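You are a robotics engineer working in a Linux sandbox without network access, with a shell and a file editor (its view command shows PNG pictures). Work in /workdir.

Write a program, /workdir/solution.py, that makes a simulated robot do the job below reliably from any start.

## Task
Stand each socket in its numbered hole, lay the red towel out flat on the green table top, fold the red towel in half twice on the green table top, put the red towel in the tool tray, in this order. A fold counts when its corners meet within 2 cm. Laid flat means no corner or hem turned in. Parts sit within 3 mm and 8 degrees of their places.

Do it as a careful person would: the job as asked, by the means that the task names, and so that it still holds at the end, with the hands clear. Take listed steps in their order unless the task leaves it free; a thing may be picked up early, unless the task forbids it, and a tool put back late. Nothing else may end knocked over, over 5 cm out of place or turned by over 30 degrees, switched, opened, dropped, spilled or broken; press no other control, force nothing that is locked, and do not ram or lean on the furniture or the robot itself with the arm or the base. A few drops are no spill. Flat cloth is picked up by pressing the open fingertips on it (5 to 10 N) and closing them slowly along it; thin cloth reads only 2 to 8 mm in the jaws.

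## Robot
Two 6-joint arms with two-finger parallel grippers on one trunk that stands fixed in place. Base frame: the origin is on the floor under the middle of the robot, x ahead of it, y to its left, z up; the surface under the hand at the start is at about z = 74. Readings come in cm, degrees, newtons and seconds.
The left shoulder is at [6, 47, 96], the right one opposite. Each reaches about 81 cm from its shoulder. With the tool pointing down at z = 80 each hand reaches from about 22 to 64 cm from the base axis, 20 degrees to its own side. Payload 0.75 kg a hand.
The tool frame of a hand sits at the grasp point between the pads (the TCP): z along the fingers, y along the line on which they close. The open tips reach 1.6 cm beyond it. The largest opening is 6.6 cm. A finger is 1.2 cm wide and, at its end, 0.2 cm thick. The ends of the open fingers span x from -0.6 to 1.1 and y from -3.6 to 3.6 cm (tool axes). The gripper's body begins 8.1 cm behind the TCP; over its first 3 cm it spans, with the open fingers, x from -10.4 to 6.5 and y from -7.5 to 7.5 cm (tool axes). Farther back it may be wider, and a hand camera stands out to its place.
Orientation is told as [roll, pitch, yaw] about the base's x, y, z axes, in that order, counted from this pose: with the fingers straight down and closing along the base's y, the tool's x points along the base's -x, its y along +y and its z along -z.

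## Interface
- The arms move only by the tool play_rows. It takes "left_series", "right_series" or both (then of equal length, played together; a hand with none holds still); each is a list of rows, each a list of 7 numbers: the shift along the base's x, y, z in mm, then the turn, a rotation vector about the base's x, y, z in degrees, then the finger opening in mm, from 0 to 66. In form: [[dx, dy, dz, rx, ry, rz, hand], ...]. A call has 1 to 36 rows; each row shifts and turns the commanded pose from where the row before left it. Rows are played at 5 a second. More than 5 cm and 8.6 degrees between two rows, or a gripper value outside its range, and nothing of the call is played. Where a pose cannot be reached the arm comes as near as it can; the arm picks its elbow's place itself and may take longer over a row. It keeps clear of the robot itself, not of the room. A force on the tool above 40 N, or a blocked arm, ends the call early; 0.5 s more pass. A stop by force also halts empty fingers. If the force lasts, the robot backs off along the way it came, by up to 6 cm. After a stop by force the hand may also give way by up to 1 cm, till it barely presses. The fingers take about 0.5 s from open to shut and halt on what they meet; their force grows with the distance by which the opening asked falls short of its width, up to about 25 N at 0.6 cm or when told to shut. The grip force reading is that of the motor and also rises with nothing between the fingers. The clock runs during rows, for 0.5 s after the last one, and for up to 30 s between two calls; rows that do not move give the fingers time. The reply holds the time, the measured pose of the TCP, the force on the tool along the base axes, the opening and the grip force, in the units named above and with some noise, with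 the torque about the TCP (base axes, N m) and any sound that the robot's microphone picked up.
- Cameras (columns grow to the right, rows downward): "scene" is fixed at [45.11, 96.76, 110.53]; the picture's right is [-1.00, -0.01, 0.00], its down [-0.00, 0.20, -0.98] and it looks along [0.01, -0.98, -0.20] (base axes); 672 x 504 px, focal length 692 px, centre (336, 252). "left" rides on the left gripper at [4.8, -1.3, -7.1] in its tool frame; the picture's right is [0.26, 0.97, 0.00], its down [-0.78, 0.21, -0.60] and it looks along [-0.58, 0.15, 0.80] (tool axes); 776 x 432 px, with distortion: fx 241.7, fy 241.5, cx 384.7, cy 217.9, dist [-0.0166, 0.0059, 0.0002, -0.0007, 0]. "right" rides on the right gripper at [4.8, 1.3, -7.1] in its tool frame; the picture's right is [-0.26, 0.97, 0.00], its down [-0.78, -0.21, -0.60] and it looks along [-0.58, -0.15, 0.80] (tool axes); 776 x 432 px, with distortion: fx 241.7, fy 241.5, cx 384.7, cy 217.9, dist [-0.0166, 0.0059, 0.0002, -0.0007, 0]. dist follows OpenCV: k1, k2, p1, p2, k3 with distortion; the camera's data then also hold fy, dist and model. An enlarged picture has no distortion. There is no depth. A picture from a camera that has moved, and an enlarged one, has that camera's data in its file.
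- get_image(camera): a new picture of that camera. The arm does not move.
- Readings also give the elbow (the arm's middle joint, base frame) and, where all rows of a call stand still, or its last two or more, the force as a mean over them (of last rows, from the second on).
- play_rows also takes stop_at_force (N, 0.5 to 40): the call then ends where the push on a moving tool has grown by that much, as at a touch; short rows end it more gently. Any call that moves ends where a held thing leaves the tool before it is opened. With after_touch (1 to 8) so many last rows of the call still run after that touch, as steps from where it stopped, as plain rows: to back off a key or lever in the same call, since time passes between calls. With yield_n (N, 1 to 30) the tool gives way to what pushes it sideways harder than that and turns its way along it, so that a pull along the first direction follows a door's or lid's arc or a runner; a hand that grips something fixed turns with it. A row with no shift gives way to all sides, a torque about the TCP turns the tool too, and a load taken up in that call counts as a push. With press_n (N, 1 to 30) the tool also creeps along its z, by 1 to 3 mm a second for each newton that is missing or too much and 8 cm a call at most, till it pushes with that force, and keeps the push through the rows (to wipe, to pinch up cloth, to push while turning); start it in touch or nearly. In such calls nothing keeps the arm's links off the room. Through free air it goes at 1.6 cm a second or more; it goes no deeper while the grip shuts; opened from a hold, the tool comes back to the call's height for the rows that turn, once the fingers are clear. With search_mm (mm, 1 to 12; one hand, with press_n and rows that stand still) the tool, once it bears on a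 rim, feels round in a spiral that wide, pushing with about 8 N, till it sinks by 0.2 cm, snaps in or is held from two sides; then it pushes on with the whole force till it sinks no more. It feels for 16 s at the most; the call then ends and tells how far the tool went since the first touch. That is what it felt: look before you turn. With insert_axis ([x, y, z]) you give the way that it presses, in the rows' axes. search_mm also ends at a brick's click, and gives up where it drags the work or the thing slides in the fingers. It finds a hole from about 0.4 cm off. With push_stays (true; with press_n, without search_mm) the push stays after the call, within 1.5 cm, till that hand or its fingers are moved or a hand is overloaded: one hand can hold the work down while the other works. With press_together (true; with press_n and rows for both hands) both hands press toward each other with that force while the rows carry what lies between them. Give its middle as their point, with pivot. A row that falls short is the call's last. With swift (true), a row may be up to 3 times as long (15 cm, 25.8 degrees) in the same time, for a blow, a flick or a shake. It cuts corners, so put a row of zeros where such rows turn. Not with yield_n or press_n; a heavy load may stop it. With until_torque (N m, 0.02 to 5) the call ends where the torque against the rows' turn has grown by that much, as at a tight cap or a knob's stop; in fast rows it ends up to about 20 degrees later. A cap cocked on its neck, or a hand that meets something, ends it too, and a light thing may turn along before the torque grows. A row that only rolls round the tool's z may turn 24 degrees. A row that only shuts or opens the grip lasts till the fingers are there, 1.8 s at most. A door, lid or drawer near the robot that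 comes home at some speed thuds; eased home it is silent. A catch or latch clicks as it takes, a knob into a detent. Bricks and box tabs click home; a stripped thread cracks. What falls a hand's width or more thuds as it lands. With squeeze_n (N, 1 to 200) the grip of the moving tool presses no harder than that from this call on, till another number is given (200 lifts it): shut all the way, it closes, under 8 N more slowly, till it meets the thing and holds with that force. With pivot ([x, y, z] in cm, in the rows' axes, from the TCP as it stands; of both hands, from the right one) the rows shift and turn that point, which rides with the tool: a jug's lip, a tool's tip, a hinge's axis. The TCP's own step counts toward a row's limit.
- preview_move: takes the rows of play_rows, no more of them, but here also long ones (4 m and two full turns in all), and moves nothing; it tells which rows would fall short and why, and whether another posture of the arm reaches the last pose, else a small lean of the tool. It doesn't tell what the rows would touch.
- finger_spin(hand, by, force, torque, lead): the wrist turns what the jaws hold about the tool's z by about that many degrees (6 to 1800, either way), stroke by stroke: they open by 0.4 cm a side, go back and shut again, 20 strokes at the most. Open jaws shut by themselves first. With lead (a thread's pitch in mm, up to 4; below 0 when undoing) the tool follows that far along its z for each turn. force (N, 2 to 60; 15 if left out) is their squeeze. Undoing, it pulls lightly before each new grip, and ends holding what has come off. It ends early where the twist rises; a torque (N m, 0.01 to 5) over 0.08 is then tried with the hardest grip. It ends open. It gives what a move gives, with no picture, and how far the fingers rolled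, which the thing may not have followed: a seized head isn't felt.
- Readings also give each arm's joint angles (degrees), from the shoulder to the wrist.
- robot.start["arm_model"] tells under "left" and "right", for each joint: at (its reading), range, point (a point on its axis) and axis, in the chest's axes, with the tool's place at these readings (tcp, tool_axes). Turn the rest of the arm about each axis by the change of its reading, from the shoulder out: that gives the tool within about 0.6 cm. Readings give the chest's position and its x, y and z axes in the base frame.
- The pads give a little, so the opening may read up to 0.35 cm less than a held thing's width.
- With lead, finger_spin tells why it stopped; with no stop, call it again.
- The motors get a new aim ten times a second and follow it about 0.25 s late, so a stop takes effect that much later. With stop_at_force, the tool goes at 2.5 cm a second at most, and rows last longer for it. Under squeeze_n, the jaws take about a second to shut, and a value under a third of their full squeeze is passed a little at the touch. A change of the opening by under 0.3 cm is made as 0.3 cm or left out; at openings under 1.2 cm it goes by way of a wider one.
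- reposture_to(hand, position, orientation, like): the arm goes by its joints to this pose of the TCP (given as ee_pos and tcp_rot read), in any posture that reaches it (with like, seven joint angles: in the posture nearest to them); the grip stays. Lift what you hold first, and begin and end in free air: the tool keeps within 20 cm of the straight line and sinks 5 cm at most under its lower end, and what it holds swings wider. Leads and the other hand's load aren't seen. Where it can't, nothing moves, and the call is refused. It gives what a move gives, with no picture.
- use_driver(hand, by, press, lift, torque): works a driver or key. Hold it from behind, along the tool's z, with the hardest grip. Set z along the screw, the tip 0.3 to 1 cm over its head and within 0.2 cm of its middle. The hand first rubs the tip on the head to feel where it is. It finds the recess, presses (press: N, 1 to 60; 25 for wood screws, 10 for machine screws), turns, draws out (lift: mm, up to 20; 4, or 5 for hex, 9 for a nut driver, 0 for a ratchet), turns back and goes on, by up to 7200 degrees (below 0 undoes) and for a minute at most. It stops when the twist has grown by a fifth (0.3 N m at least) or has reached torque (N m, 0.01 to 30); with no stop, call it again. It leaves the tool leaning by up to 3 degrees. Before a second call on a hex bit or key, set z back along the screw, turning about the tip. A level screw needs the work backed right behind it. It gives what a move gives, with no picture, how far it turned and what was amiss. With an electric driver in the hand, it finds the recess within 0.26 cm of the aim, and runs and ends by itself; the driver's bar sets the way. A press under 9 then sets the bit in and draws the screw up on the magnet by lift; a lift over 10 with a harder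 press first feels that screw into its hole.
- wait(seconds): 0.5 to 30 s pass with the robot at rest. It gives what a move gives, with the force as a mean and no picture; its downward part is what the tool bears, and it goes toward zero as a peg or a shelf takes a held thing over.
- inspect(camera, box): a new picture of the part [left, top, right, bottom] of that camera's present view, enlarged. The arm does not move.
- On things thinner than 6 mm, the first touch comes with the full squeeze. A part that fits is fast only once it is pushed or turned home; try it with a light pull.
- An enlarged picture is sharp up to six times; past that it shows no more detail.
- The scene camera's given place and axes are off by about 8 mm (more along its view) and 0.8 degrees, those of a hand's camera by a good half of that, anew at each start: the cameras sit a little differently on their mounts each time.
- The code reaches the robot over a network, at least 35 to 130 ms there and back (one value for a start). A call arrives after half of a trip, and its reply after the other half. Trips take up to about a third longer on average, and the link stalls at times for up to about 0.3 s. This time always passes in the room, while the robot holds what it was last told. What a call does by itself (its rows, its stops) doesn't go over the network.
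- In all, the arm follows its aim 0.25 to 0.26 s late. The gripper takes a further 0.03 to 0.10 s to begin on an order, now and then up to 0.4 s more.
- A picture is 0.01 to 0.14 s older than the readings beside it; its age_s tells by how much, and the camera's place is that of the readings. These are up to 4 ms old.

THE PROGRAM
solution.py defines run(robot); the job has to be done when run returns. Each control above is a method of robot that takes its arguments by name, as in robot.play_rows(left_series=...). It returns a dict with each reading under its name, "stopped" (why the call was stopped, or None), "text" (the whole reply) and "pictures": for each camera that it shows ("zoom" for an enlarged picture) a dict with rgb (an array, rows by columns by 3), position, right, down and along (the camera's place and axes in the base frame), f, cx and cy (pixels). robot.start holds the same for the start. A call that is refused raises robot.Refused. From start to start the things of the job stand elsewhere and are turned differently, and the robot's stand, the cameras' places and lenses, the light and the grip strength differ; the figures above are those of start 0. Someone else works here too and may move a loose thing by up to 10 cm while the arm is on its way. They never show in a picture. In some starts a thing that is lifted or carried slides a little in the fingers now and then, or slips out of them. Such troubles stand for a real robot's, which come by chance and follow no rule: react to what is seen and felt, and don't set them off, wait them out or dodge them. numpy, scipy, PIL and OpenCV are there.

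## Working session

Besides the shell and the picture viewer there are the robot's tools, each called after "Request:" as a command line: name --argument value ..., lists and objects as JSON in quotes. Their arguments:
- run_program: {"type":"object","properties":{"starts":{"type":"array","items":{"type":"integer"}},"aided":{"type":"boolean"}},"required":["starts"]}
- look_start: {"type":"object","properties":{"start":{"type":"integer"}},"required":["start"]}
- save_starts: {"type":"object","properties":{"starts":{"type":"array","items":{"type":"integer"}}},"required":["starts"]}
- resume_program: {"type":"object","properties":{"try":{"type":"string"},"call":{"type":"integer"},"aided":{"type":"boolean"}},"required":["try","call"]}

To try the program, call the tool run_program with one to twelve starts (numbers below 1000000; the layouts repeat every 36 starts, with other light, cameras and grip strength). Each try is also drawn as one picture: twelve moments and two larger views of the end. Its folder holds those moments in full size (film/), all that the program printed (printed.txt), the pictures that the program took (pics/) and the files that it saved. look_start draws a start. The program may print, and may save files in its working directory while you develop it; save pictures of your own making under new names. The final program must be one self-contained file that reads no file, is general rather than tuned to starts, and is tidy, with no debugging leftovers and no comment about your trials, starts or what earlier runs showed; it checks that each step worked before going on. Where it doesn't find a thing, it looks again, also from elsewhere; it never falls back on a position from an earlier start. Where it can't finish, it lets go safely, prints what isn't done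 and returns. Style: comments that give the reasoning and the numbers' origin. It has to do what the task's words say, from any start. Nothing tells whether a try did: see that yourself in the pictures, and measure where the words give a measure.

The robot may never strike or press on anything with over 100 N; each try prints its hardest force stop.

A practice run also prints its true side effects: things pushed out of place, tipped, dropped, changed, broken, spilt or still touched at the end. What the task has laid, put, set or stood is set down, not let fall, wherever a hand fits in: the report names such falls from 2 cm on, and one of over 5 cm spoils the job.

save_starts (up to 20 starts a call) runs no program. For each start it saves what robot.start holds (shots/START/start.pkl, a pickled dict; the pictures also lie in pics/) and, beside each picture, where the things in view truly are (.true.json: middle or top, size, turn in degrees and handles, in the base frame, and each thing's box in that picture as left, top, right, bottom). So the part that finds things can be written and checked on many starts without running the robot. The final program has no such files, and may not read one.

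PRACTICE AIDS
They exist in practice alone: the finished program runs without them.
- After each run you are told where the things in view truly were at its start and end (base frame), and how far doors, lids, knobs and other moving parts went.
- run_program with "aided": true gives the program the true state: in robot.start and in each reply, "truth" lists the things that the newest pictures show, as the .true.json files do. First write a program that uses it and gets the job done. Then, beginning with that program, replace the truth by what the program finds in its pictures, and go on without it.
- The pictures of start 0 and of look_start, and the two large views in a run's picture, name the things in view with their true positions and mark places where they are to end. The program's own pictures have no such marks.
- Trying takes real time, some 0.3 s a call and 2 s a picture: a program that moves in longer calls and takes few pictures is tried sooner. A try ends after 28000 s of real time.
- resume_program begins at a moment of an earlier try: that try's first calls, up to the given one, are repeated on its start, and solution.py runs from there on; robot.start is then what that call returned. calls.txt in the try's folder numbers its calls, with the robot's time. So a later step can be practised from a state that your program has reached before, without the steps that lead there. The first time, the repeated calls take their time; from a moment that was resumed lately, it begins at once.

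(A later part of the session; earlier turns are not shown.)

```bash
cd /workdir/dev && cut -c1-330 ../runs/028_start118/notes.txt | head -70
```

```text
[c18 t23 w48] calibration 0.44 33 [ 0.   -0.    0.    0.01 -0.   -0.   -0.06  0.3  -0.5  -0.01  0.   -0.  ] [ 0.01 -0.    0.   -0.01 -0.03  0.08  0.28  0.9  -0.3   0.    0.01  0.  ]
[c18 t23 w48] wall -63.75 25.25
[c18 t23 w51] find_block [ 61.35 -47.85   1.45  76.62  -0.    -0.  ] 90.58
[c18 t23 w52] find_tray [ 40.4  -47.5    1.68] 1.18
[c18 t23 w52] tray [ 40.4  -47.5    1.68] standing {0: array([ 45.79, -54.04,  74.4 ]), 1: array([ 34.16, -39.6 ,  74.4 ]), 2: array([ 40.22, -47.07,  74.4 ]), 3: array([ 35.43, -54.91,  74.4 ]), 4: array([ 44.63, -39.25,  74.4 ])} found [ 34.16 -39.6    2.25] [ 35.43 -54.91   2.92] [ 40.22 -47.07   2.36] [ 45.79 -54.04   1.86] 
[c18 t23 w52] PLACE 4 [15, 15] [29, 10] R 56.32
[c20 t32 w62] pick 4 [ 44.63 -39.25  74.4 ] seen [ 44.57 -39.19   3.51]
[c23 t34 w67] at socket [-0.1  -0.1   0.06] 0.55
[c25 t36 w71] in hand 3.62 [0.76 0.03 3.93] [-0.26 -0.   -0.97] 0.62
[c29 t41 w80] check grip [ 0.03  0.01 -0.02] 0.71 [ 0.03  0.01 -0.02] [-0.01  0.    1.  ] 0.71
[c29 t41 w80] over hole [ 61.39 -47.85   1.45  76.59   0.    -0.  ] 91.18
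[c29 t41 w80] foot [0.07 0.   2.61]
[c30 t43 w83] steer [0.31 0.04 0.9 ] [ 0.15 -0.02  0.88] [ 0.6 -0.3  1.3]
[c31 t44 w85] steer [0.17 0.02 0.5 ] [0.28 0.   0.56] [2.3 1.  0.1]
[c32 t44 w86] steer [0.14 0.02 0.4 ] [ 0.16 -0.    0.31] [2.6 0.8 0. ]
[c33 t45 w87] steer [0.09 0.01 0.26] [-0.1   0.16  0.14] [-2.7 -0.6 -0.9]
[c34 t46 w89] steer [0.03 0.   0.09] [-0.08  0.07  0.06] [-1.8 -0.5  0. ]
[c35 t47 w91] dip (0, 0) [-0.27 -0.06 -0.81] [-0.8  0.  -0.3]
[c36 t49 w93] steer [-0.27 -0.06 -2.  ] [-0.16 -0.08 -1.59] [-2.2 -0.5  5.7]
[c38 t50 w97] seated [-0.16  0.05  0.12] 0.73 [-0.18  0.05  0.13] [0.01 0.   1.  ] 0.76
[c39 t52 w99] PLACE 3 [15, 15] [-40, 0] R 55.21
[c41 t55 w104] pick 3 [ 35.43 -54.91  74.4 ] seen
[c41 t55 w104] NOT PLACED 3 5.72 {'name': 'twenty-two millimetre socket', 'centre': [37.7, -56.5, 76.3], 'size': [3.1, 3.1, 3.8], 'yaw': -84.0, 'tilt': 0, 'foot_top_z': [74.4, 78.2]}
[c49 t66 w119] find_tray [ 40.4  -47.8    1.68] 1.20
[c49 t66 w119] tray [ 40.4  -47.8    1.68] standing {0: array([ 45.82, -54.04,  74.4 ]), 1: array([ 34.15, -39.58,  74.4 ]), 2: array([ 40.31, -47.08,  74.4 ]), 3: array([ 41.01, -57.19,  74.4 ])} found [ 34.15 -39.58   2.27] [ 40.31 -47.08   2.38] [ 41.01 -57.19   2.88] [ 45.82 -54.04   1.89]
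[c49 t66 w119] PLACE 3 [30, 30] [-90, -19] R 55.21
[c51 t71 w124] pick 3 [ 41.01 -57.19  74.4 ] seen [ 41.06 -57.29   2.99]
[c54 t73 w129] at socket [-0.06  0.09 -0.05] 0.71
[c56 t75 w132] in hand 2.96 [1.46 0.02 3.52] [-0.49  0.   -0.87] 0.75
[c58 t79 w138] STOPPED stopped in row 8 (right hand): the held thing left the tool; the commanded pose is now the measured one
[c58 t79 w138] NOT PLACED 3 0.00 {'name': 'twenty-two millimetre socket', 'centre': [47.5, -53.0, 76.3], 'size': [3.1, 3.1, 3.8], 'yaw': -47.0, 'tilt': 0, 'foot_top_z': [74.4, 78.2]}
[c72 t98 w165] find_tray [ 40.4  -47.5    1.68] 1.21
[c72 t98 w166] tray [ 40.4  -47.5    1.68] standing {0: array([ 45.75, -53.77,  74.4 ]), 1: array([ 34.12, -39.59,  74.4 ]), 2: array([ 40.26, -47.07,  74.4 ]), 3: array([ 48.17, -52.4 ,  74.4 ])} found [ 34.12 -39.59   2.23] [ 40.26 -47.07   2.44] [ 48.17 -52.4    2.99] [ 45.75 -53.77   2.  ]
[c72 t98 w166] PLACE 3 [15, 15] [-10, 0] R 55.21
[c74 t103 w171] pick 3 [ 48.17 -52.4   74.4 ] seen
[c74 t103 w171] NOT PLACED 3 5.70 {'name': 'twenty-two millimetre socket', 'centre': [47.5, -53.0, 76.3], 'size': [3.1, 3.1, 3.8], 'yaw': -47.0, 'tilt': 0, 'foot_top_z': [74.4, 78.2]}
[c88 t120 w196] find_tray [ 40.4  -47.5    1.68] 1.22
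[c88 t120 w197] tray [ 40.4  -47.5    1.68] standing {0: array([ 45.73, -53.8 ,  74.4 ]), 1: array([ 34.13, -39.59,  74.4 ]), 2: array([ 40.24, -47.08,  74.4 ]), 3: array([ 48.14, -52.42,  74.4 ])} found [ 34.13 -39.59   2.23] [ 40.24 -47.08   2.43] [ 48.14 -52.42   3.01] [ 45.73 -53.8    1.98]
[c88 t120 w197] PLACE 3 [15, 15] [-10, 0] R 55.21
[c90 t124 w202] pick 3 [ 48.14 -52.42  74.4 ] seen
[c90 t124 w202] NOT PLACED 3 5.70 {'name': 'twenty-two millimetre socket', 'centre': [47.5, -53.0, 76.3], 'size': [3.1, 3.1, 3.8], 'yaw': -47.0, 'tilt': 0, 'foot_top_z': [74.4, 78.2]}
[c104 t142 w227] find_tray [ 40.4  -47.5    1.68] 1.21
[c104 t142 w228] tray [ 40.4  -47.5    1.68] standing {0: array([ 45.73, -53.75,  74.4 ]), 1: array([ 34.12, -39.58,  74.4 ]), 2: array([ 40.25, -47.07,  74.4 ]), 3: array([ 48.13, -52.37,  74.4 ])} found [ 34.12 -39.58   2.23] [ 40.25 -47.07   2.42] [ 48.13 -52.37   3.01] [ 45.73 -53.75   1.99]
[c104 t142 w228] PLACE 3 [15, 15] [-10, 0] R 55.21
[c106 t147 w233] pick 3 [ 48.13 -52.37  74.4 ] seen
[c106 t147 w233] NOT PLACED 3 5.70 {'name': 'twenty-two millimetre socket', 'centre': [47.5, -53.0, 76.3], 'size': [3.1, 3.1, 3.8], 'yaw': -47.0, 'tilt': 0, 'foot_top_z': [74.4, 78.2]}
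[c120 t164 w258] find_tray [ 40.4  -47.5    1.68] 1.22
[c120 t164 w258] tray [ 40.4  -47.5    1.68] standing {0: array([ 45.75, -53.86,  74.4 ]), 1: array([ 34.12, -39.58,  74.4 ]), 2: array([ 40.25, -47.07,  74.4 ]), 3: array([ 48.16, -52.44,  74.4 ])} found [ 34.12 -39.58   2.22] [ 40.25 -47.07   2.44] [ 48.16 -52.44   3.02] [ 45.75 -53.86   2.  ]
[c120 t164 w258] PLACE 3 [15, 15] [-10, 0] R 55.21
[c122 t169 w264] pick 3 [ 48.16 -52.44  74.4 ] seen
[c122 t169 w264] NOT PLACED 3 5.70 {'name': 'twenty-two millimetre socket', 'centre': [47.5, -53.0, 76.3], 'size': [3.1, 3.1, 3.8], 'yaw': -47.0, 'tilt': 0, 'foot_top_z': [74.4, 78.2]}
[c136 t186 w288] find_tray [ 40.4  -47.5    1.68] 1.22
[c136 t186 w289] tray [ 40.4  -47.5    1.68] standing {0: array([ 45.75, -53.85,  74.4 ]), 1: array([ 34.13, -39.57,  74.4 ]), 2: array([ 40.25, -47.07,  74.4 ]), 3: array([ 48.15, -52.42,  74.4 ])} found [ 34.13 -39.57   2.22] [ 40.25 -47.07   2.44] [ 48.15 -52.42   3.01] [ 45.75 -53.85   2.  ]
[c136 t186 w289] PLACE 3 [15, 15] [-10, 0] R 55.21
[c138 t191 w294] pick 3 [ 48.15 -52.42  74.4 ] seen
[c138 t191 w294] NOT PLACED 3 5.70 {'name': 'twenty-two millimetre socket', 'centre': [47.5, -53.0, 76.3], 'size': [3.1, 3.1, 3.8], 'yaw': -47.0, 'tilt': 0, 'foot_top_z': [74.4, 78.2]}
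[c152 t208 w320] find_tray [ 40.4  -47.5    1.68] 1.21
[c152 t208 w321] tray [ 40.4  -47.5    1.68] standing {0: array([ 45.74, -53.81,  74.4 ]), 1: array([ 34.12, -39.57,  74.4 ]), 2: array([ 40.25, -47.07,  74.4 ]), 3: array([ 48.14, -52.4 ,  74.4 ])} found [ 34.12 -39.57   2.23] [ 40.25 -47.07   2.43] [ 48.14 -52.4    3.  ] [ 45.74 -53.81   2.  ]
[c152 t208 w321] PLACE 3 [15, 15] [-10, 0] R 55.21
[c154 t212 w326] pick 3 [ 48.14 -52.4   74.4 ] seen
[c154 t212 w326] NOT PLACED 3 5.70 {'name': 'twenty-two millimetre socket', 'centre': [47.5, -53.0, 76.3], 'size': [3.1, 3.1, 3.8], 'yaw': -47.0, 'tilt': 0, 'foot_top_z': [74.4, 78.2]}
[c168 t230 w350] find_tray [ 40.4  -47.5    1.68] 1.22
[c168 t230 w351] tray [ 40.4  -47.5    1.68] standing {0: array([ 45.79, -53.89,  74.4 ]), 1: array([ 34.13, -39.56,  74.4 ]), 2: array([ 40.27, -47.06,  74.4 ]), 3: array([ 48.16, -52.42,  74.4 ])} found [ 34.13 -39.56   2.24] [ 40.27 -47.06   2.43] [ 48.16 -52.42   3.01] [ 45.79 -53.89   2.03]
[c168 t230 w351] PLACE 3 [15, 15] [-10, 0] R 55.21
[c170 t234 w356] pick 3 [ 48.16 -52.42  74.4 ] seen
[c170 t234 w356] NOT PLACED 3 5.70 {'name': 'twenty-two millimetre socket', 'centre': [47.5, -53.0, 76.3], 'size': [3.1, 3.1, 3.8], 'yaw': -47.0, 'tilt': 0, 'foot_top_z': [74.4, 78.2]}
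[c184 t252 w383] find_tray [ 40.4  -47.5    1.68] 1.22
[c184 t252 w384] tray [ 40.4  -47.5    1.68] standing {0: array([ 45.75, -53.77,  74.4 ]), 1: array([ 34.14, -39.59,  74.4 ]), 2: array([ 40.26, -47.07,  74.4 ]), 3: array([ 48.17, -52.4 ,  74.4 ])} found [ 34.14 -39.59   2.24] [ 40.26 -47.07   2.43] [ 48.17 -52.4    3.  ] [ 45.75 -53.77   2.02]
[c184 t252 w384] PLACE 3 [15, 15] [-10, 0] R 55.21
[c186 t256 w388] pick 3 [ 48.17 -52.4   74.4 ] seen
```

```bash
cd /workdir/dev && cat p2_vision.py | sed -n 1,348p
```

```text
from p1_core import *  # dev


# ---------------------------------------------------------------------------- finding the hard things

# The parts, measured in close pictures. Sockets and holes go from the 13 to the 27.
SOCKET_NAMES = (13, 17, 19, 22, 27)
SOCKET_WIDTHS = np.array([2.16, 2.42, 2.70, 3.08, 3.72])
SOCKET_HEIGHT, CHAMFER = 3.8, 0.1
BLOCK_SIZE, BLOCK_TOP, HOLE_DEPTH = np.array([24.0, 6.2]), TABLE + 2.6, 1.6
HOLES = np.array([[-9.78, 0.7], [-5.61, 0.7], [-1.15, 0.7], [3.61, 0.7], [8.86, 0.7]])
HOLE_WIDTHS = np.array([2.28, 2.55, 2.83, 3.19, 3.82])
TRAY_SIZE, TRAY_FLOOR, TRAY_RIM = np.array([28.5, 22.5]), TABLE + 0.4, TABLE + 2.2


# The part of the room that the hands can work in.
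BENCH_LOW, BENCH_HIGH = (20, -70), (95, 45)


def placed(pose, points):
    """Points of a thing's own plan, put where the thing lies; its pose is (x, y, yaw)."""
    return pose[:2] + np.asarray(points, float) @ about_z(pose[2])[:2, :2].T


def own(pose, points):
    """The reverse of placed()."""
    return (np.asarray(points)[..., :2] - pose[:2]) @ about_z(pose[2])[:2, :2]


def beyond(pose, size, points):
    """How far points lie outside a rectangle; below zero inside it."""
    return (np.abs(own(pose, points)) - size / 2).max(-1)


def ring(radius, count=32):
    """Points round a circle, counterclockwise."""
    return radius * direction(np.arange(count) * 2 * np.pi / count).T


def border(size, step=0.5):
    """Points round a rectangle, counterclockwise."""
    corners = np.array([[1, 1], [-1, 1], [-1, -1], [1, -1], [1, 1]]) * size / 2
    return np.concatenate([np.linspace(a, b, int(norm(b - a) / step), endpoint=False)
                           for a, b in zip(corners, corners[1:])])


def pieces(line, closed=True):
    """The short straight pieces of a line, each as its two ends."""
    return np.stack([line, np.roll(line, -1, 0)], 1)[:None if closed else -1]


def edge_profiles(view, image, outline, span):
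    """Across each piece of an outline, from span pixels to its left to as many to its right: by
    how much the image falls (or, if it has colours, differs) within 2.5 pixels. Also gives the
    pieces' middles in the picture, their normals and the steps along these."""
    ends = view.pixels(outline)
    along = unit(ends[:, 1] - ends[:, 0])
    middles, normals = ends.mean(1), np.stack([-along[:, 1], along[:, 0]], -1)
    steps = np.arange(-span - 1.25, span + 1.3, 0.25)
    line = middles[:, None] + steps[:, None] * normals[:, None]
    profile = cv2.remap(image, line.astype(np.float32), None, cv2.INTER_CUBIC, borderValue=[np.nan] * 3)
    fall = np.nan_to_num(profile[:, :-10] - profile[:, 10:])
    return fall if image.ndim == 2 else norm(fall), middles, normals, steps[5:-5]


def fit_outline(view, image, outline, start, spread, reach, least):
    """Lay a thing's outline(values) on the edges in a picture. Edges are sought within reach
    pixels, and count if the image falls by least there. spread tells how far each value may be
    expected from its start. Gives the values, and which pieces lie on an edge."""
    values, spread = np.array(start, float), np.array(spread, float)
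    for span in (reach, max(reach / 2, 2), 2, 2):
        fall, middles, normals, steps = edge_profiles(view, image, outline(values), span)
        # The middle of the steepest stretch is steadier than its single steepest point.
        near = np.abs(steps - steps[fall.argmax(1), None]) <= 1.5
        share = near * np.maximum(fall - 0.7 * fall.max(1, keepdims=True), 0)
        goal = (middles * normals).sum(1) + share @ steps / (share.sum(1) + 1e-9)
        seen = (fall.max(1) > least) & (np.abs(steps[fall.argmax(1)]) < span - 0.1)

        def misses(trial):
            return (view.pixels(outline(trial)).mean(1) * normals).sum(1) - goal

        for scale in (span / 2, span / 4 + 0.2, 0.6):
            miss = misses(values)
            slopes = np.array([(misses(values + step) - miss) / 1e-3 for step in np.diag(1e-3 * spread)])
            weight = seen / (1 + (miss / scale) ** 2)
            values = values - spread * np.linalg.solve((slopes * weight) @ slopes.T + np.eye(len(values)),
                                                       slopes @ (weight * miss) + (values - start) / spread)
    return values, seen & (np.abs(misses(values)) < 1.0)


# Points round one finger, from its inner face outward, with 3 mm to spare (tool axes).
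FINGER = np.array([[-0.8, -0.25, 1.9], [1.0, -0.25, 1.9], [1.0, 0.7, 1.9], [-0.8, 0.7, 1.9], [2.2, 3.5, -2.5],
                   [-2.5, -0.3, -8.0], [2.0, -0.3, -8.0], [3.2, 5.0, -6.0], [-2.5, 5.0, -8.0]])


def unhidden(view):
    """The pixels of a view that its own fingers leave free."""
    place, axes = view.arm.forward(view.read + view.arm.errors[:6])
    camera, camera_axes = view.pose()
    free = np.ones(view.rgb.shape[:2], np.uint8)
    for side in (-1, 1):
        points = place + ((FINGER + [0, view.opening / 2, 0]) * [1, side, 1]) @ axes.T
        # The fingers begin beside the lens; what lies there is drawn as if a cm in front of it.
        points += np.outer(np.maximum(1 - (points - camera) @ camera_axes[:, 2], 0), camera_axes[:, 2])
        cv2.fillConvexPoly(free, cv2.convexHull(view.pixels(points).astype(np.int32)), 0)
    return free > 0


def smooth_colours(view):
    return cv2.GaussianBlur((view.rgb * view.arm.balance / 255).astype(np.float32), (0, 0), 0.6)


def warmth(view):
    """Red less blue: high on wood and on the tray, about zero on the table, on steel and in holes."""
    colours = smooth_colours(view)
    return colours[..., 0] - colours[..., 2]


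def wood_or_tray(view):
    """Wood (hue 29 to 36) and tray (39 to 50) are both far more saturated than the walls (0.3)."""
    hue, saturation, _ = view.colours()
    warm = warmth(view) * ((hue > 18) & (hue < 62) & (saturation > 0.42))
    # The holes are wood as well, but not half as bright as the top beside them.
    return (warm > 0.05) & (warm > 0.5 * cv2.dilate(cv2.blur(warm, (3, 3)), disc(14)))


def best_match(plan, image, pattern, radius, yaws):
    """The pose at which pattern(own points) agrees best with a plan view, and that score."""
    count = int(radius / plan.cell)
    grid = plan.cell * np.stack(np.mgrid[-count:count + 1, -count:count + 1], -1)
    best = (-np.inf, None)
    for yaw in yaws:
        kernel = pattern(own(np.array([0, 0, yaw]), grid)).astype(np.float32)
        score = cv2.filter2D(image.astype(np.float32), -1, kernel, borderType=cv2.BORDER_CONSTANT)
        if score.max() > best[0]:
            best = score.max(), np.r_[plan.place(np.unravel_index(score.argmax(), score.shape)), yaw]
    return best[1], best[0]


def block_points(block, points):
    """Points of the block's top in space. Its pose goes on with the top's height and slopes as a
    picture shows them: they take up what the calibration has left of the camera's errors."""
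    return at_height(placed(block, points), 0) + UP * (block[3] + points @ block[4:])[..., None]


def refine_block(view, block, empty, reach=0.8):
    """The block's pose from its edges, and how many cm of them agree with it: none, unless some
    of a rim does. The edges are the top's, the rims of the empty holes, and the feet of the near sides."""
    camera, edge = view.pose()[0], pieces(border(BLOCK_SIZE))
    a, b = edge[:, 1] - edge[:, 0], own(block, camera) - edge[:, 0]
    feet = edge[a[:, 0] * b[:, 1] - a[:, 1] * b[:, 0] < 0]
    lines = np.concatenate([feet, edge] + [pieces(HOLES[i] + ring(HOLE_WIDTHS[i] / 2)[::-1]) for i in empty])
    below = (np.arange(len(lines)) < len(feet))[:, None, None] * (BLOCK_TOP - TABLE) * UP
    pixels = reach * view.focal[0] / norm(at_height(block[:2], BLOCK_TOP) - camera)
    block, good = fit_outline(view, warmth(view), lambda pose: block_points(pose, lines) - below,
                              np.r_[block[:4], 0, 0], (1, 1, 0.1, 0.1, 0.003, 0.003),
                              min(pixels, 14), 0.035)
    lengths = good * norm(lines[:, 1] - lines[:, 0])
    return block, lengths.sum() * (lengths[len(feet) + len(edge):].sum() > 1.2)


def find_block(views, empty, last=None):
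    """The block: a strip of wood with a row of holes, with no wood or tray beside it.
    Its last known pose is one more guess to be checked against the pictures."""
    plan = Plan(BENCH_LOW, BENCH_HIGH, 0.3)
    wood = np.max([view.from_above(plan, BLOCK_TOP, wood_or_tray(view).astype(np.float32))
                   * view.sees(plan, BLOCK_TOP, 2.6) for view in views], axis=0)

    def pattern(points):
        outside = beyond(np.zeros(3), BLOCK_SIZE, points)
        holes = [norm(points - hole) < width / 2 for hole, width in zip(HOLES, HOLE_WIDTHS)]
        top = (outside < 0) & ~np.any(holes, 0)
        bare = 0.5 * ((outside > 0) & (outside < 1.5)) + sum(holes[i] for i in empty)
        return top / top.sum() - 1.3 * bare / bare.sum()

    rough, _ = best_match(plan, wood, pattern, 14.5, np.arange(0, 360, 5) * DEG)
    # The strip may be matched end for end, or one hole along, if fingers hide an end: edges decide.
    guesses = [np.r_[placed(rough, [shift, 0]), rough[2] + half, BLOCK_TOP]
               for shift in (0, -4.6, 4.6) for half in (0, np.pi)] + ([] if last is None else [last])
    block, length = max((refine_block(view, guess, empty) for view in views for guess in guesses),
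                        key=lambda fit: fit[1])
    note('find_block', block, length)  # dev
    return block if length > 34 + 5 * len(empty) else None


def socket_outline(foot, axis, width, camera, hidden):
    """What a camera sees of a socket's outline: the top rim, both flanks and the foot's near half,
    unless a hole hides so much of its height."""
    to_camera = camera - foot
    near = unit(to_camera - (to_camera @ axis) * axis)
    across = np.cross(axis, near)
    flank = np.arccos(min(width / 2 / (to_camera @ near), 1))

    def points(angles, heights, radius=width / 2):
        angles, heights = np.broadcast_arrays(angles, heights)
        return (foot + radius * (np.outer(np.cos(angles), near) + np.outer(np.sin(angles), across))
                + np.outer(heights, axis))

    front, low = np.linspace(-flank, flank, 19), np.linspace(hidden + 0.2, 2.4, 11)
    lines = [points(np.linspace(0.8, 2 * np.pi - 0.8, 25), SOCKET_HEIGHT, width / 2 - CHAMFER),
             points(front / 2, SOCKET_HEIGHT, width / 2 - CHAMFER)[::2], points(front, SOCKET_HEIGHT - CHAMFER)[::2],
             points(flank, low), points(-flank, low)] + ([] if hidden else [points(front, CHAMFER)])
    return np.concatenate([pieces(line, closed=False) for line in lines])


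def refine_socket(view, foot, axis, width, spread, hidden=0):
    """A socket near the fingers, from a guess: its foot, its axis and the share of its outline
    that was found. spread: how far it may be off along x, y and z, and turned in the jaws."""
    camera, image = view.pose()[0], smooth_colours(view)
    jaws = view.arm.forward(view.read + view.arm.errors[:6])[1][:, 1]

    def moved(values):
        turned = turn(jaws * values[3]) @ axis
        return foot + values[:3] + 0.8 * SOCKET_HEIGHT * (axis - turned), turned

    def outline(values):
        return socket_outline(*moved(values), width, camera, hidden)

    def score(values):
        # The root keeps a few strong edges of other things from outweighing the whole outline.
        return np.sqrt(edge_profiles(view, image, outline(values), 0)[0]).mean() - 0.002 * ((values / spread) ** 2).sum()

    values, trials = np.zeros(4), np.random.default_rng(0).normal(size=(250, 4))
    for scale in (1.0, 0.4, 0.15):
        values = max([values, *(values + scale * trials * spread)], key=score)
    values, good = fit_outline(view, image, outline, values, spread, 2, 0.04)
    return *moved(values), good.mean()


def find_tray(views):
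    """The tray's pose: the one large yellow patch."""
    plan = Plan(BENCH_LOW, BENCH_HIGH, 0.3)
    votes = 0
    for view in views:
        hue, saturation, value = view.colours()
        yellow = (hue > 36) & (hue < 62) & (saturation > 0.55) & (value > 0.08)
        votes += view.from_above(plan, TRAY_RIM, np.float32(yellow) - view.green()) * view.sees(plan, TRAY_RIM, 2.0)

    def pattern(points):
        outside = beyond(np.zeros(3), TRAY_SIZE, points)
        return ((outside < 0) * 2.0 - (outside < 2)) / (outside < 0).sum()

    tray, score = best_match(plan, np.clip(votes, -1, 1), pattern, 21, np.arange(0, 180, 3) * DEG)
    note('find_tray', tray, score)  # dev
    return tray if score > 0.5 else None


def find_wall(views):
    """The y at which the green top ends on the right, where a wall stands."""
    plan = Plan((30, -80), (80, -30), 0.25)
    green = np.max([view.from_above(plan, TABLE, np.uint8(view.green() & (view.colours()[1] > 0.22)))
                    * view.sees(plan, TABLE, 2.0) for view in views], axis=0)
    green = cv2.morphologyEx(green, cv2.MORPH_OPEN, disc(3))
    # Things hide the edge in places, but never show green beyond it.
    return plan.place([0, np.percentile(green.argmax(1)[green.any(1)], 15)])[1]


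def find_front(views):
    """The x at which the green top begins, in front of the robot."""
    plan = Plan((15, -25), (45, 25), 0.25)
    green = np.max([view.from_above(plan, TABLE, np.uint8(view.green() & (view.colours()[1] > 0.22) & unhidden(view)))
                    * view.sees(plan, TABLE, 2.0) for view in views], axis=0)
    green = cv2.morphologyEx(green, cv2.MORPH_OPEN, disc(3))
    return plan.place([np.percentile(green.argmax(0)[green.any(0)], 8), 0])[0]


def find_red(views, plan):
    """The points of a plan that the red towel covers or hides."""
    return plan.points[np.any([view.from_above(plan, TABLE + 1, np.uint8(view.red())) * view.sees(plan, TABLE, 2.0)
                               for view in views], axis=0)]


def socket_tops(view, top):
    """Tops of standing sockets at this height, as (x, y, width). Their sides mirror what they stand
    on, but their tops mirror the ceiling: each is a colourless disc with colour all round."""
    camera = view.pose()[0]
    plan = Plan.around(camera, min(1.8 * (camera[2] - top), 35), 0.08)
    red, green, blue = np.moveaxis(smooth_colours(view), -1, 0)
    colour = np.maximum(red - blue, 2.2 * (green - red))        # 0.6 of the brightness on the table, 0.8 on the tray
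    # The second term in the divisor keeps the noise of black pixels from counting as colour.
    tint = colour / (view.colours()[2] + 0.25 * cv2.dilate(cv2.blur(colour, (5, 5)), disc(20)) + 0.01)
    plain = cv2.morphologyEx(view.from_above(plan, top, np.uint8(tint < 0.38)), cv2.MORPH_OPEN, disc(1))
    count, labels, stats, _ = cv2.connectedComponentsWithStats(plain)
    found = []
    for label in range(1, count):
        if not 1.2 < stats[label, cv2.CC_STAT_AREA] * plan.cell ** 2 < 15:
            continue
        hull = cv2.convexHull(np.argwhere(labels == label))
        centre, radius = cv2.minEnclosingCircle(hull)
        if cv2.contourArea(hull) < 0.6 * np.pi * radius ** 2:
            continue
        guess = np.r_[plan.place(centre), 2 * np.sqrt(cv2.contourArea(hull) / np.pi) * plan.cell]
        circle, good = fit_outline(view, -tint, lambda c: at_height(pieces(c[:2] + ring(c[2] / 2)), top),
                                   guess, (0.5, 0.5, 0.5), 4, 0.15)
        if good.mean() > 0.6 and 1.6 < circle[2] < 4.2:
            found.append(circle)
    return found


def find_sockets(views, allowed):
    """The sockets that stand where allowed(place) says that they may, as (x, y, width)."""
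    groups = []
    for view in views:
        for circle in socket_tops(view, TRAY_FLOOR + SOCKET_HEIGHT):
            if allowed(circle[:2]):
                group = next((group for group in groups if norm(group[0][:2] - circle[:2]) < 1.2), None)
                groups.append([circle]) if group is None else group.append(circle)
    return [np.median(group, axis=0) for group in groups]


def find_lying(views, width, allowed):
    """The place of a socket on its side: an oblong that is grey or black, as its upper half mirrors
    ceiling and arm. Table and tray keep their colours even in shadow."""
    plan, level, seen, plain = Plan(BENCH_LOW, (85, -5), 0.2), TRAY_FLOOR + width / 2, 0.2, 0
    for view in views:
        red, green, blue = np.moveaxis(cv2.GaussianBlur(smooth_colours(view), (0, 0), 1.2), -1, 0)
        cloth = cv2.dilate(cv2.morphologyEx(np.uint8(view.red()), cv2.MORPH_CLOSE, disc(15)), disc(4))
        grey = (red > 0.88 * green) & (red - blue < 0.55 * red + 0.025) & (cloth == 0)
        free = view.from_above(plan, level, np.uint8(unhidden(view))) * view.sees(plan, level, 1.3)
        seen, plain = seen + free, plain + free * view.from_above(plan, level, np.uint8(grey))
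    plain = plain / seen * allowed(plan.points)

    def pattern(points):
        outside = beyond(np.zeros(3), np.array([SOCKET_HEIGHT, 0.7 * width]), points)
        inside, around = outside < 0, (outside > 0.3) & (outside < 1.3)
        return inside / inside.sum() - around / around.sum()

    lying, score = best_match(plan, plain, pattern, 4, np.arange(0, 180, 6) * DEG)
    note('find_lying', lying, score)  # dev
    return lying[:2] if score > 0.55 else None


def lying_yaw(view, centre, width):
    """The direction of a lying socket's axis: what it mirrors is drawn out in streaks along it."""
    plan = Plan.around(centre, 2, 0.05)
    light = cv2.GaussianBlur(np.log(view.from_above(plan, centre[2] + width / 3).sum(2) + 15.0), (0, 0), 3)
    slope = (np.gradient(light, axis=0) + 1j * np.gradient(light, axis=1))[norm(plan.points - centre[:2]) < 0.45 * width]
    return np.angle(np.sum(slope ** 2 / (np.abs(slope) + 1e-6))) / 2 + np.pi / 2


def shows_hexagon(view, top, width):
    """Whether the hole in a socket's upper end is the hexagon; the other end has a round one. The
    hexagon's corners make the brightness round the hole rise and fall six times, by 8% or more."""
    circles = top[:2] + np.linspace(0.25, 0.44, 12)[:, None, None] * width * ring(1.0, 48)
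    pixels = view.pixels(at_height(circles, top[2])).astype(np.float32)
    light = np.log(cv2.remap(view.rgb.sum(2).astype(np.float32), pixels, None, cv2.INTER_LINEAR) + 20)
    note('waves', np.abs(np.fft.rfft(light.mean(0)))[:10] / 24)  # dev
    return abs(np.fft.rfft(light.mean(0))[6]) / 24 > 0.055
```

```bash
cd /workdir/dev && cat devlib.py t_pic.py; python3 t_pic.py 2 776 028_116:51-51 028_118:74-74
```

```text
import pickle, numpy as np, cv2, json, glob, os
def loadpic(f):
    d=json.load(open(f[:-4]+'.json')); d={k:(np.array(v,float) if isinstance(v,list) else v) for k,v in d.items()}
    d['rgb']=cv2.imread(f)[:,:,::-1].copy(); return d
def start(s): return pickle.load(open(f'/workdir/shots/{s}/start.pkl','rb'))
class Fake:
    def __init__(s,st): s.start=st
def true(s):
    th={}
    for c in ('scene','right','left'):
        for t in json.load(open(f'/workdir/shots/{s%36}/pics/000_{c}.true.json'))['things']: th[t['name']]=t
    return th
class Run:
    """Views of a recorded run, keyed by my call number."""
    def __init__(s,name,core=None):
        import p1_core as C
        d='/workdir/runs/'+name; s.d=d
        s.log=pickle.load(open(d+'/log.pkl','rb')); s.state={k:v for k,v in pickle.load(open(d+'/state.pkl','rb')).items()}
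        st=s.log[0][2]
        if 'arm_model' not in st or len(st.get('pictures',{}))<3: st=pickle.loads([v for k,v in s.state.items() if k[1]=='start'][0])
        s.rig=C.Rig(Fake(st)); s.V={}; s.truth={}; s.pose={}; T={t['name']:t for t in st.get('truth',[])}
        fs=sorted((f for f in glob.glob(d+'/pics/*.png') if '/000_' not in f),key=lambda f:int(os.path.basename(f).split('_')[0]))
        n=sum(1 for x in s.log[1:] if x[0] in('get_image','inspect')); fs=fs[len(fs)-n:]; s.files={}
        for c,(n,a,r) in enumerate(s.log):
            if c==0: continue
            T=dict(T); T.update({t['name']:t for t in r.get('truth',[])}); s.truth[c]=T
            if n in('get_image','inspect'):
                f=fs[len(s.files)]; s.files[c]=f
                if a['camera']!='scene': s.V[c]=C.View(loadpic(f),getattr(s.rig,a['camera']))
            elif 'left_ee_pos' in r:
                for arm in s.rig.arms: arm.take(r)
        s.errors()
    def get(s,tag,upto=1e9):
        k=[k for k in s.state if k[1]==tag and k[0]<=upto]
        return pickle.loads(s.state[max(k)]) if k else None
    def errors(s,upto=1e9):
        e=s.get('errors',upto)
        if e is not None:
            for a,x in zip(s.rig.arms,e): a.errors=x
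# usage: t_pic.py COLS W run:call[,call] ...  raw pictures at these get_image calls (or ranges a-b); env CROP=l,t,r,b
from t_out import *
ims=[];lab=[]; cols=int(sys.argv[1]); W=int(sys.argv[2])
for a in sys.argv[3:]:
    n,cs=a.split(':'); n=n.replace('_','_start'); r=Run(n); sel=[]
    for c in cs.split(','):
        if '-' in c: lo,hi=map(int,c.split('-')); sel+=[k for k in r.files if lo<=k<=hi]
        else: sel.append(next(k for k in r.files if k>=int(c)))
    for c in sel:
        im=cv2.imread(r.files[c])
        if os.environ.get('CROP'): l,t,rr,b=map(int,os.environ['CROP'].split(',')); im=im[t:b,l:rr]
        elif im.shape[1]!=776: im=cv2.resize(im[100:100+374],(776,432))
        ims.append(im.copy()); lab.append('%s c%d %s'%(n.replace('start',''),c,r.log[c][1]['camera']))
mont(ims,'/workdir/v/a.jpg',cols,W,lab)
```

View /workdir/v/a.jpg

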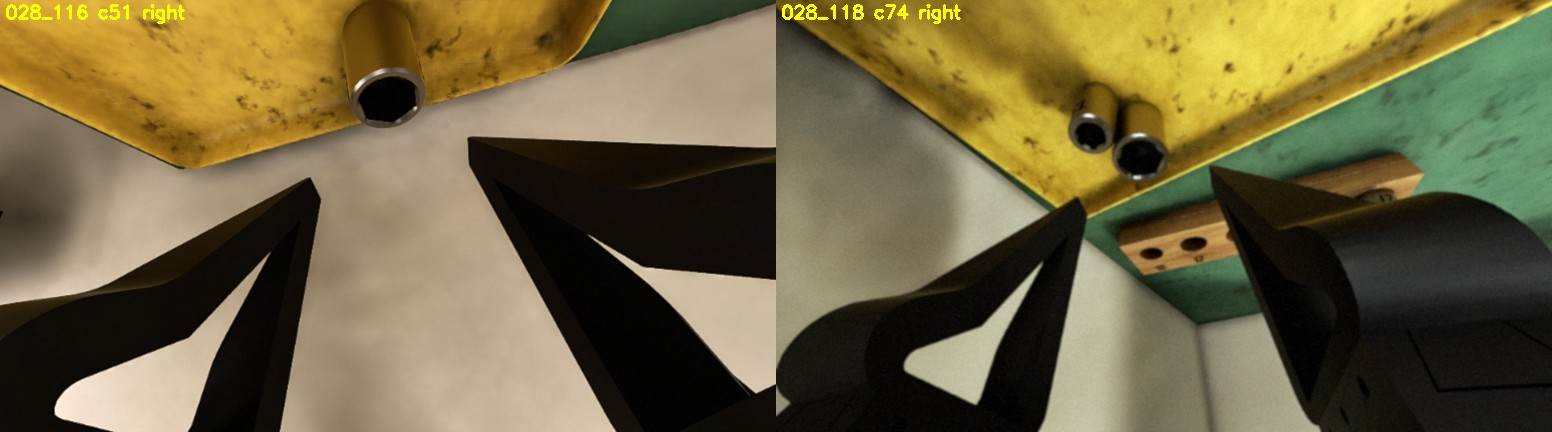

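```bash
cd /workdir/dev && cat t_stage.py; for s in 109 111 113 119; do echo == $s; awk '/FOLD2/{f=1} f' ../runs/028_start$s/notes.txt | head -24 | cut -c1-230; done
```

```text
import sys,re,ast,numpy as np
np.set_printoptions(precision=1,suppress=True,linewidth=200)
for a in sys.argv[1:]:
    n,cs=a.split(':'); lo,hi=map(int,cs.split('-')); print('==',n)
    for l in open('/workdir/runs/%s/notes.txt'%n.replace('_','_start')):
        m=re.match(r'\[c(\d+) t(\d+) w\d+\] (.*)',l)
        if not m or not lo<=int(m.group(1))<=hi: continue
        t=m.group(3); k=re.search(r'\[\[.*\]\]',t)
        if k and not t.startswith('pinch ('):
            c=np.array(ast.literal_eval(k.group(0))); print(' c'+m.group(1),t.split()[0].ljust(8),' '.join(str(x) for x in c),' | 0-1',c[0]-c[1],'3-2',c[3]-c[2])
        elif not t.startswith(('MEET','OUTLINE')): print(' c'+m.group(1),t[:200])
== 109
[c397 t622 w1553] FOLD2 True [ 37.38 -26.46] [37.6  12.62]
[c405 t634 w1589] pinch ('right', 0, 0, 0.73, 0.22, 32.8) 4.00 [(0.45, 4.2), (0.22, 32.8)]
[c405 t634 w1589] pinched 76.90 [[30.9, 13.2, 74.1], [30.4, 12.5, 74.6], [32.3, -24.7, 76.3], [32.3, -24.8, 74.1]] 0.48
[c410 t644 w1651] BITE 1.63 tip [ 37.21 -28.2   75.81] seen [37.6   9.35] was [37.6  12.62]
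[c410 t644 w1651] dragged 77.70 [[30.3, 9.7, 74.1], [29.8, 9.0, 74.7], [31.0, -29.6, 77.3], [31.7, -30.0, 74.1]] 0.49
[c412 t651 w1698] ARC [37.59  7.74 75.59] [37.58  7.72] 12.75
[c412 t651 w1698] down 78.10 [[30.5, 11.5, 74.1], [30.1, 11.0, 74.7], [31.2, 7.9, 75.3], [36.5, 3.9, 75.5]] 0.26
[c415 t664 w1752] left 76.50 [[30.3, 11.4, 74.1], [29.9, 10.9, 74.7], [31.1, 10.1, 76.1], [31.1, 9.7, 75.6]] 0.27
[c422 t672 w1766] OUTLINE area 290 middle [37.71  1.58] [15.11 14.84] [19.5  19.47] 0.43 2
[c422 t672 w1766] seen 76.50 [[30.3, 11.4, 74.1], [29.9, 10.9, 74.7], [31.1, 10.1, 76.1], [31.1, 9.7, 75.6]] 0.27
[c422 t672 w1766] MEET fold2 a [0.4 0.5] [ 0.  -0.4] b [-0.8  1.7] [-1.2  0.8] max 1.88 z [74.1 74.7 76.1 75.6]
[c422 t672 w1766] STOW True [ 38.9  -46.9    1.62]
[c429 t683 w1796] pinch ('right', 0, 0, 0.2, 0.2, 32.9) 4.00 [(0.2, 32.9)]
[c429 t683 w1796] pinched 76.40 [[30.6, 13.4, 74.1], [30.2, 12.9, 74.7], [31.4, 12.5, 76.0], [31.1, 11.0, 75.8]] 0.25
[c431 t692 w1841] down 77.90 [[32.1, -35.6, 74.5], [31.9, -35.7, 74.8], [33.5, -36.0, 76.1], [32.9, -39.0, 75.9]] 0.26
[c433 t695 w1847] left 76.70 [[32.1, -35.6, 74.5], [31.9, -35.7, 74.8], [33.5, -36.0, 76.0], [32.9, -39.0, 75.8]] 0.26
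[c441 t706 w1862] find_tray [ 38.9  -46.9    1.62] 0.83
[c441 t706 w1862] MEET stow a [0.2 0.1] [-0.6 -3. ] b [-0.8  3.4] [-1.6  0.3] max 3.49 z [74.5 74.8 76.  75.8]
[c441 t706 w1862] OUTLINE area 303 middle [ 38.94 -46.02] [14.84 14.3 ] [21.5 20.4] 0.49 beyond -2.63 None
[c447 t713 w1874] OUTLINE area 301 middle [ 39.06 -46.37] [14.7  14.44] [21.71 20.09] 0.86 None
[c447 t713 w1874] seen 76.70 [[32.1, -35.6, 74.5], [31.9, -35.7, 74.8], [33.5, -36.0, 76.0], [32.9, -39.0, 75.8]] 0.26
[c447 t713 w1874] STOW True [ 38.9  -46.9    1.62]
[c454 t725 w1908] pinch ('right', -1, 0, 0.28, 0.17, 32.8) 4.00 [(0.17, 32.8)]
[c454 t725 w1908] pinched 77.10 [[32.3, -35.2, 74.5], [32.1, -35.3, 74.9], [33.6, -35.6, 76.0], [33.1, -38.5, 75.9]] 0.26
== 111
[c294 t453 w1055] FOLD2 True [ 37.35 -26.82] [37.74 12.71]
[c302 t465 w1084] pinch ('right', 0, 0, 0.75, 0.22, 33.3) 4.00 [(0.48, 5.9), (0.22, 33.3)]
[c302 t465 w1084] pinched 76.90 [[30.7, 13.3, 74.4], [30.1, 12.5, 74.5], [32.2, -23.9, 76.9], [32.4, -24.6, 75.5]] 0.48
[c307 t474 w1117] BITE 1.86 tip [ 36.88 -28.5   75.7 ] seen [37.54  9.24] was [37.74 12.71]
[c307 t474 w1117] dragged 77.50 [[30.2, 9.8, 74.4], [29.6, 9.0, 74.5], [30.8, -28.4, 77.5], [30.9, -29.1, 76.5]] 0.48
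[c309 t482 w1147] ARC [37.63  7.48 75.61] [37.51  7.38] 12.33
[c309 t482 w1147] down 76.80 [[30.0, 10.5, 74.4], [29.5, 9.8, 74.4], [30.9, 9.0, 76.6], [31.3, 8.4, 76.8]] 0.27
[c312 t485 w1155] left 75.70 [[30.0, 10.5, 74.1], [29.4, 9.8, 74.3], [30.7, 10.2, 74.3], [30.6, 9.3, 75.0]] 0.27
[c319 t493 w1168] OUTLINE area 292 middle [37.25  0.26] [15.08 14.62] [19.6  19.86] 0.62 2
[c319 t493 w1168] seen 75.70 [[30.0, 10.5, 74.1], [29.4, 9.8, 74.3], [30.7, 10.2, 74.3], [30.6, 9.3, 75.0]] 0.27
[c319 t493 w1168] MEET fold2 a [0.6 0.7] [-0.1 -0.9] b [-0.6  1.2] [-1.3 -0.4] max 1.36 z [74.1 74.3 74.3 75. ]
[c319 t493 w1168] STOW True [ 39.2  -47.5    1.57]
[c326 t503 w1193] pinch ('right', -1, 0, 0.2, 0.2, 32.7) 4.00 [(0.2, 32.7)]
[c326 t503 w1193] pinched 76.00 [[30.9, 11.8, 74.1], [30.3, 11.1, 74.3], [31.5, 11.3, 74.3], [31.4, 10.4, 75.0]] 0.24
[c328 t513 w1232] down 78.10 [[32.6, -36.2, 74.6], [32.2, -36.8, 74.7], [33.8, -36.6, 74.9], [33.2, -38.9, 75.3]] 0.25
[c330 t516 w1237] left 76.50 [[32.6, -36.2, 74.6], [32.2, -36.8, 74.7], [33.8, -36.6, 74.9], [33.2, -38.8, 75.3]] 0.26
[c338 t526 w1249] find_tray [ 39.2  -47.5    1.57] 0.81
[c338 t526 w1249] MEET stow a [0.4 0.6] [-0.6 -2.2] b [-0.6  2.6] [-1.6 -0.2] max 2.67 z [74.6 74.7 74.9 75.3]
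[c338 t526 w1249] OUTLINE area 306 middle [ 39.17 -46.9 ] [15.34 14.12] [21.2 20.9] 0.82 beyond -3.15 None
== 113
[c242 t363 w798] FOLD2 True [ 37.68 -26.38] [37.71 13.06]
[c250 t375 w824] pinch ('right', 0, 0, 0.76, 0.25, 20.3) 4.00 [(0.29, 7.5), (0.25, 20.3)]
[c250 t375 w824] pinched 76.60 [[31.8, -24.7, 75.1], [31.8, -24.8, 74.8], [31.2, 12.9, 74.3], [30.8, 12.5, 74.3]] 0.48
[c255 t384 w858] BITE 1.49 tip [ 37.18 -28.06  75.66] seen [38.24  9.96] was [37.71 13.06]
[c255 t384 w858] dragged 77.00 [[30.4, -29.1, 77.0], [30.4, -29.1, 76.8], [31.0, 9.9, 74.3], [30.6, 9.5, 74.4]] 0.50
[c257 t392 w892] ARC [38.2   8.34 75.39] [38.2   8.47] 14.63
[c257 t392 w892] down 77.40 [[31.2, 8.6, 76.7], [31.8, 8.6, 77.4], [30.7, 10.8, 74.3], [30.3, 10.4, 74.3]] 0.26
[c260 t396 w903] left 75.70 [[30.9, 10.2, 74.9], [30.9, 10.0, 75.0], [30.7, 10.8, 74.2], [30.3, 10.4, 74.3]] 0.27
[c267 t404 w917] OUTLINE area 291 middle [37.72  1.2 ] [14.94 14.72] [19.68 19.74] 0.61 2
[c267 t404 w917] seen 75.70 [[30.9, 10.2, 74.9], [30.9, 10.0, 75.0], [30.7, 10.8, 74.2], [30.3, 10.4, 74.3]] 0.27
[c267 t404 w917] MEET fold2 a [0.  0.2] [-0.4 -0.4] b [ 0.6 -0.2] [ 0.2 -0.8] max 0.82 z [74.9 75.  74.2 74.3]
[c267 t404 w917] STOW True [ 41.   -47.2    1.47]
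[c274 t415 w948] pinch ('right', -1, 0, 0.65, 0.22, 21.0) 4.00 [(0.22, 21.0)]
[c274 t415 w948] pinched 77.00 [[33.2, 11.6, 74.9], [33.0, 11.3, 75.1], [33.1, 12.2, 74.2], [32.6, 11.9, 74.3]] 0.24
[c276 t425 w991] down 77.60 [[33.7, -37.9, 75.1], [33.4, -38.7, 75.3], [33.4, -36.1, 74.6], [33.1, -36.3, 74.7]] 0.26
[c278 t428 w998] left 76.70 [[33.7, -37.9, 75.1], [33.4, -38.6, 75.3], [33.4, -36.1, 74.6], [33.1, -36.3, 74.7]] 0.27
[c286 t438 w1012] find_tray [ 41.   -47.2    1.47] 0.78
[c286 t438 w1012] MEET stow a [0.3 0.7] [-0.3 -0.2] b [ 0.6 -1.6] [ 0.  -2.5] max 2.50 z [75.1 75.3 74.6 74.7]
[c286 t438 w1012] OUTLINE area 310 middle [ 40.23 -46.51] [15.18 14.35] [20.82 21.69] 0.65 beyond -2.57 None
[c292 t446 w1024] OUTLINE area 302 middle [ 40.32 -46.85] [15.01 14.37] [20.72 20.91] 0.81 None
[c292 t446 w1024] seen 76.70 [[33.7, -37.9, 75.1], [33.4, -38.6, 75.3], [33.4, -36.1, 74.6], [33.1, -36.3, 74.7]] 0.27
[c292 t446 w1024] STOW True [ 41.   -47.2    1.47]
[c300 t460 w1066] pinch ('right', -4, 0, 0.94, 0.22, 20.7) 4.00 [(0.25, 2.4), (0.22, 20.7)]
[c300 t460 w1066] pinched 77.60 [[33.4, -38.1, 75.2], [33.3, -39.1, 75.3], [32.7, -36.3, 74.6], [32.5, -36.5, 74.7]] 0.26
== 119
[c407 t585 w1285] FOLD2 True [ 36.87 -26.67] [37.46 12.61]
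[c415 t597 w1313] pinch ('right', 0, 0, 0.78, 0.26, 29.1) 4.00 [(0.44, 7.2), (0.26, 29.1)]
[c415 t597 w1313] pinched 76.30 [[31.3, 12.9, 74.1], [30.4, 12.3, 74.5], [31.4, -24.9, 75.6], [31.7, -24.5, 74.8]] 0.47
[c420 t606 w1351] BITE 1.49 tip [ 36.37 -28.47  75.54] seen [37.69  9.37] was [37.46 12.61]
[c420 t606 w1351] dragged 76.30 [[31.0, 9.6, 74.1], [30.1, 8.9, 74.6], [29.8, -29.7, 76.3], [30.0, -29.7, 75.3]] 0.50
[c422 t614 w1388] ARC [37.67  7.77 75.57] [37.64  7.88] 12.41
[c422 t614 w1388] down 76.50 [[31.3, 11.1, 74.1], [30.4, 10.4, 74.7], [32.0, 10.1, 75.2], [32.4, 8.9, 75.8]] 0.27
[c425 t617 w1398] left 76.40 [[31.3, 11.0, 74.1], [30.4, 10.4, 74.6], [31.9, 10.2, 74.6], [32.1, 9.4, 74.7]] 0.27
[c432 t626 w1411] OUTLINE area 292 middle [37.68  1.07] [14.8  14.91] [19.73 19.76] 0.72 2
[c432 t626 w1411] seen 76.40 [[31.3, 11.0, 74.1], [30.4, 10.4, 74.6], [31.9, 10.2, 74.6], [32.1, 9.4, 74.7]] 0.27
[c432 t626 w1411] MEET fold2 a [0.9 0.6] [ 0.2 -0.8] b [-0.8  1.6] [-1.5  0.2] max 1.97 z [74.1 74.6 74.6 74.7]
[c432 t626 w1411] STOW True [ 38.9  -46.3    1.57]
[c440 t638 w1445] pinch ('right', 0, 0, 0.44, 0.33, 29.0) 4.00 [(0.41, 4.6), (0.33, 29.0)]
[c440 t638 w1445] pinched 77.60 [[30.9, 10.9, 74.1], [30.0, 10.3, 74.6], [31.6, 10.2, 74.6], [31.8, 9.4, 74.7]] 0.24
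[c442 t647 w1485] down 78.40 [[32.1, -36.2, 74.5], [31.6, -36.6, 75.0], [32.5, -38.0, 75.0], [32.3, -39.7, 75.2]] 0.25
[c444 t650 w1494] left 76.90 [[32.1, -36.2, 74.5], [31.6, -36.6, 75.1], [32.5, -38.0, 75.0], [32.3, -39.6, 75.2]] 0.26
[c452 t660 w1507] find_tray [ 38.9  -46.3    1.57] 0.85
[c452 t660 w1508] MEET stow a [0.5 0.4] [-0.2 -1.6] b [-0.2  3.4] [-0.9  1.4] max 3.41 z [74.5 75.1 75.  75.2]
[c452 t660 w1508] OUTLINE area 304 middle [ 38.74 -46.63] [14.71 14.36] [21.18 20.72] 0.48 beyond -3.15 None
```

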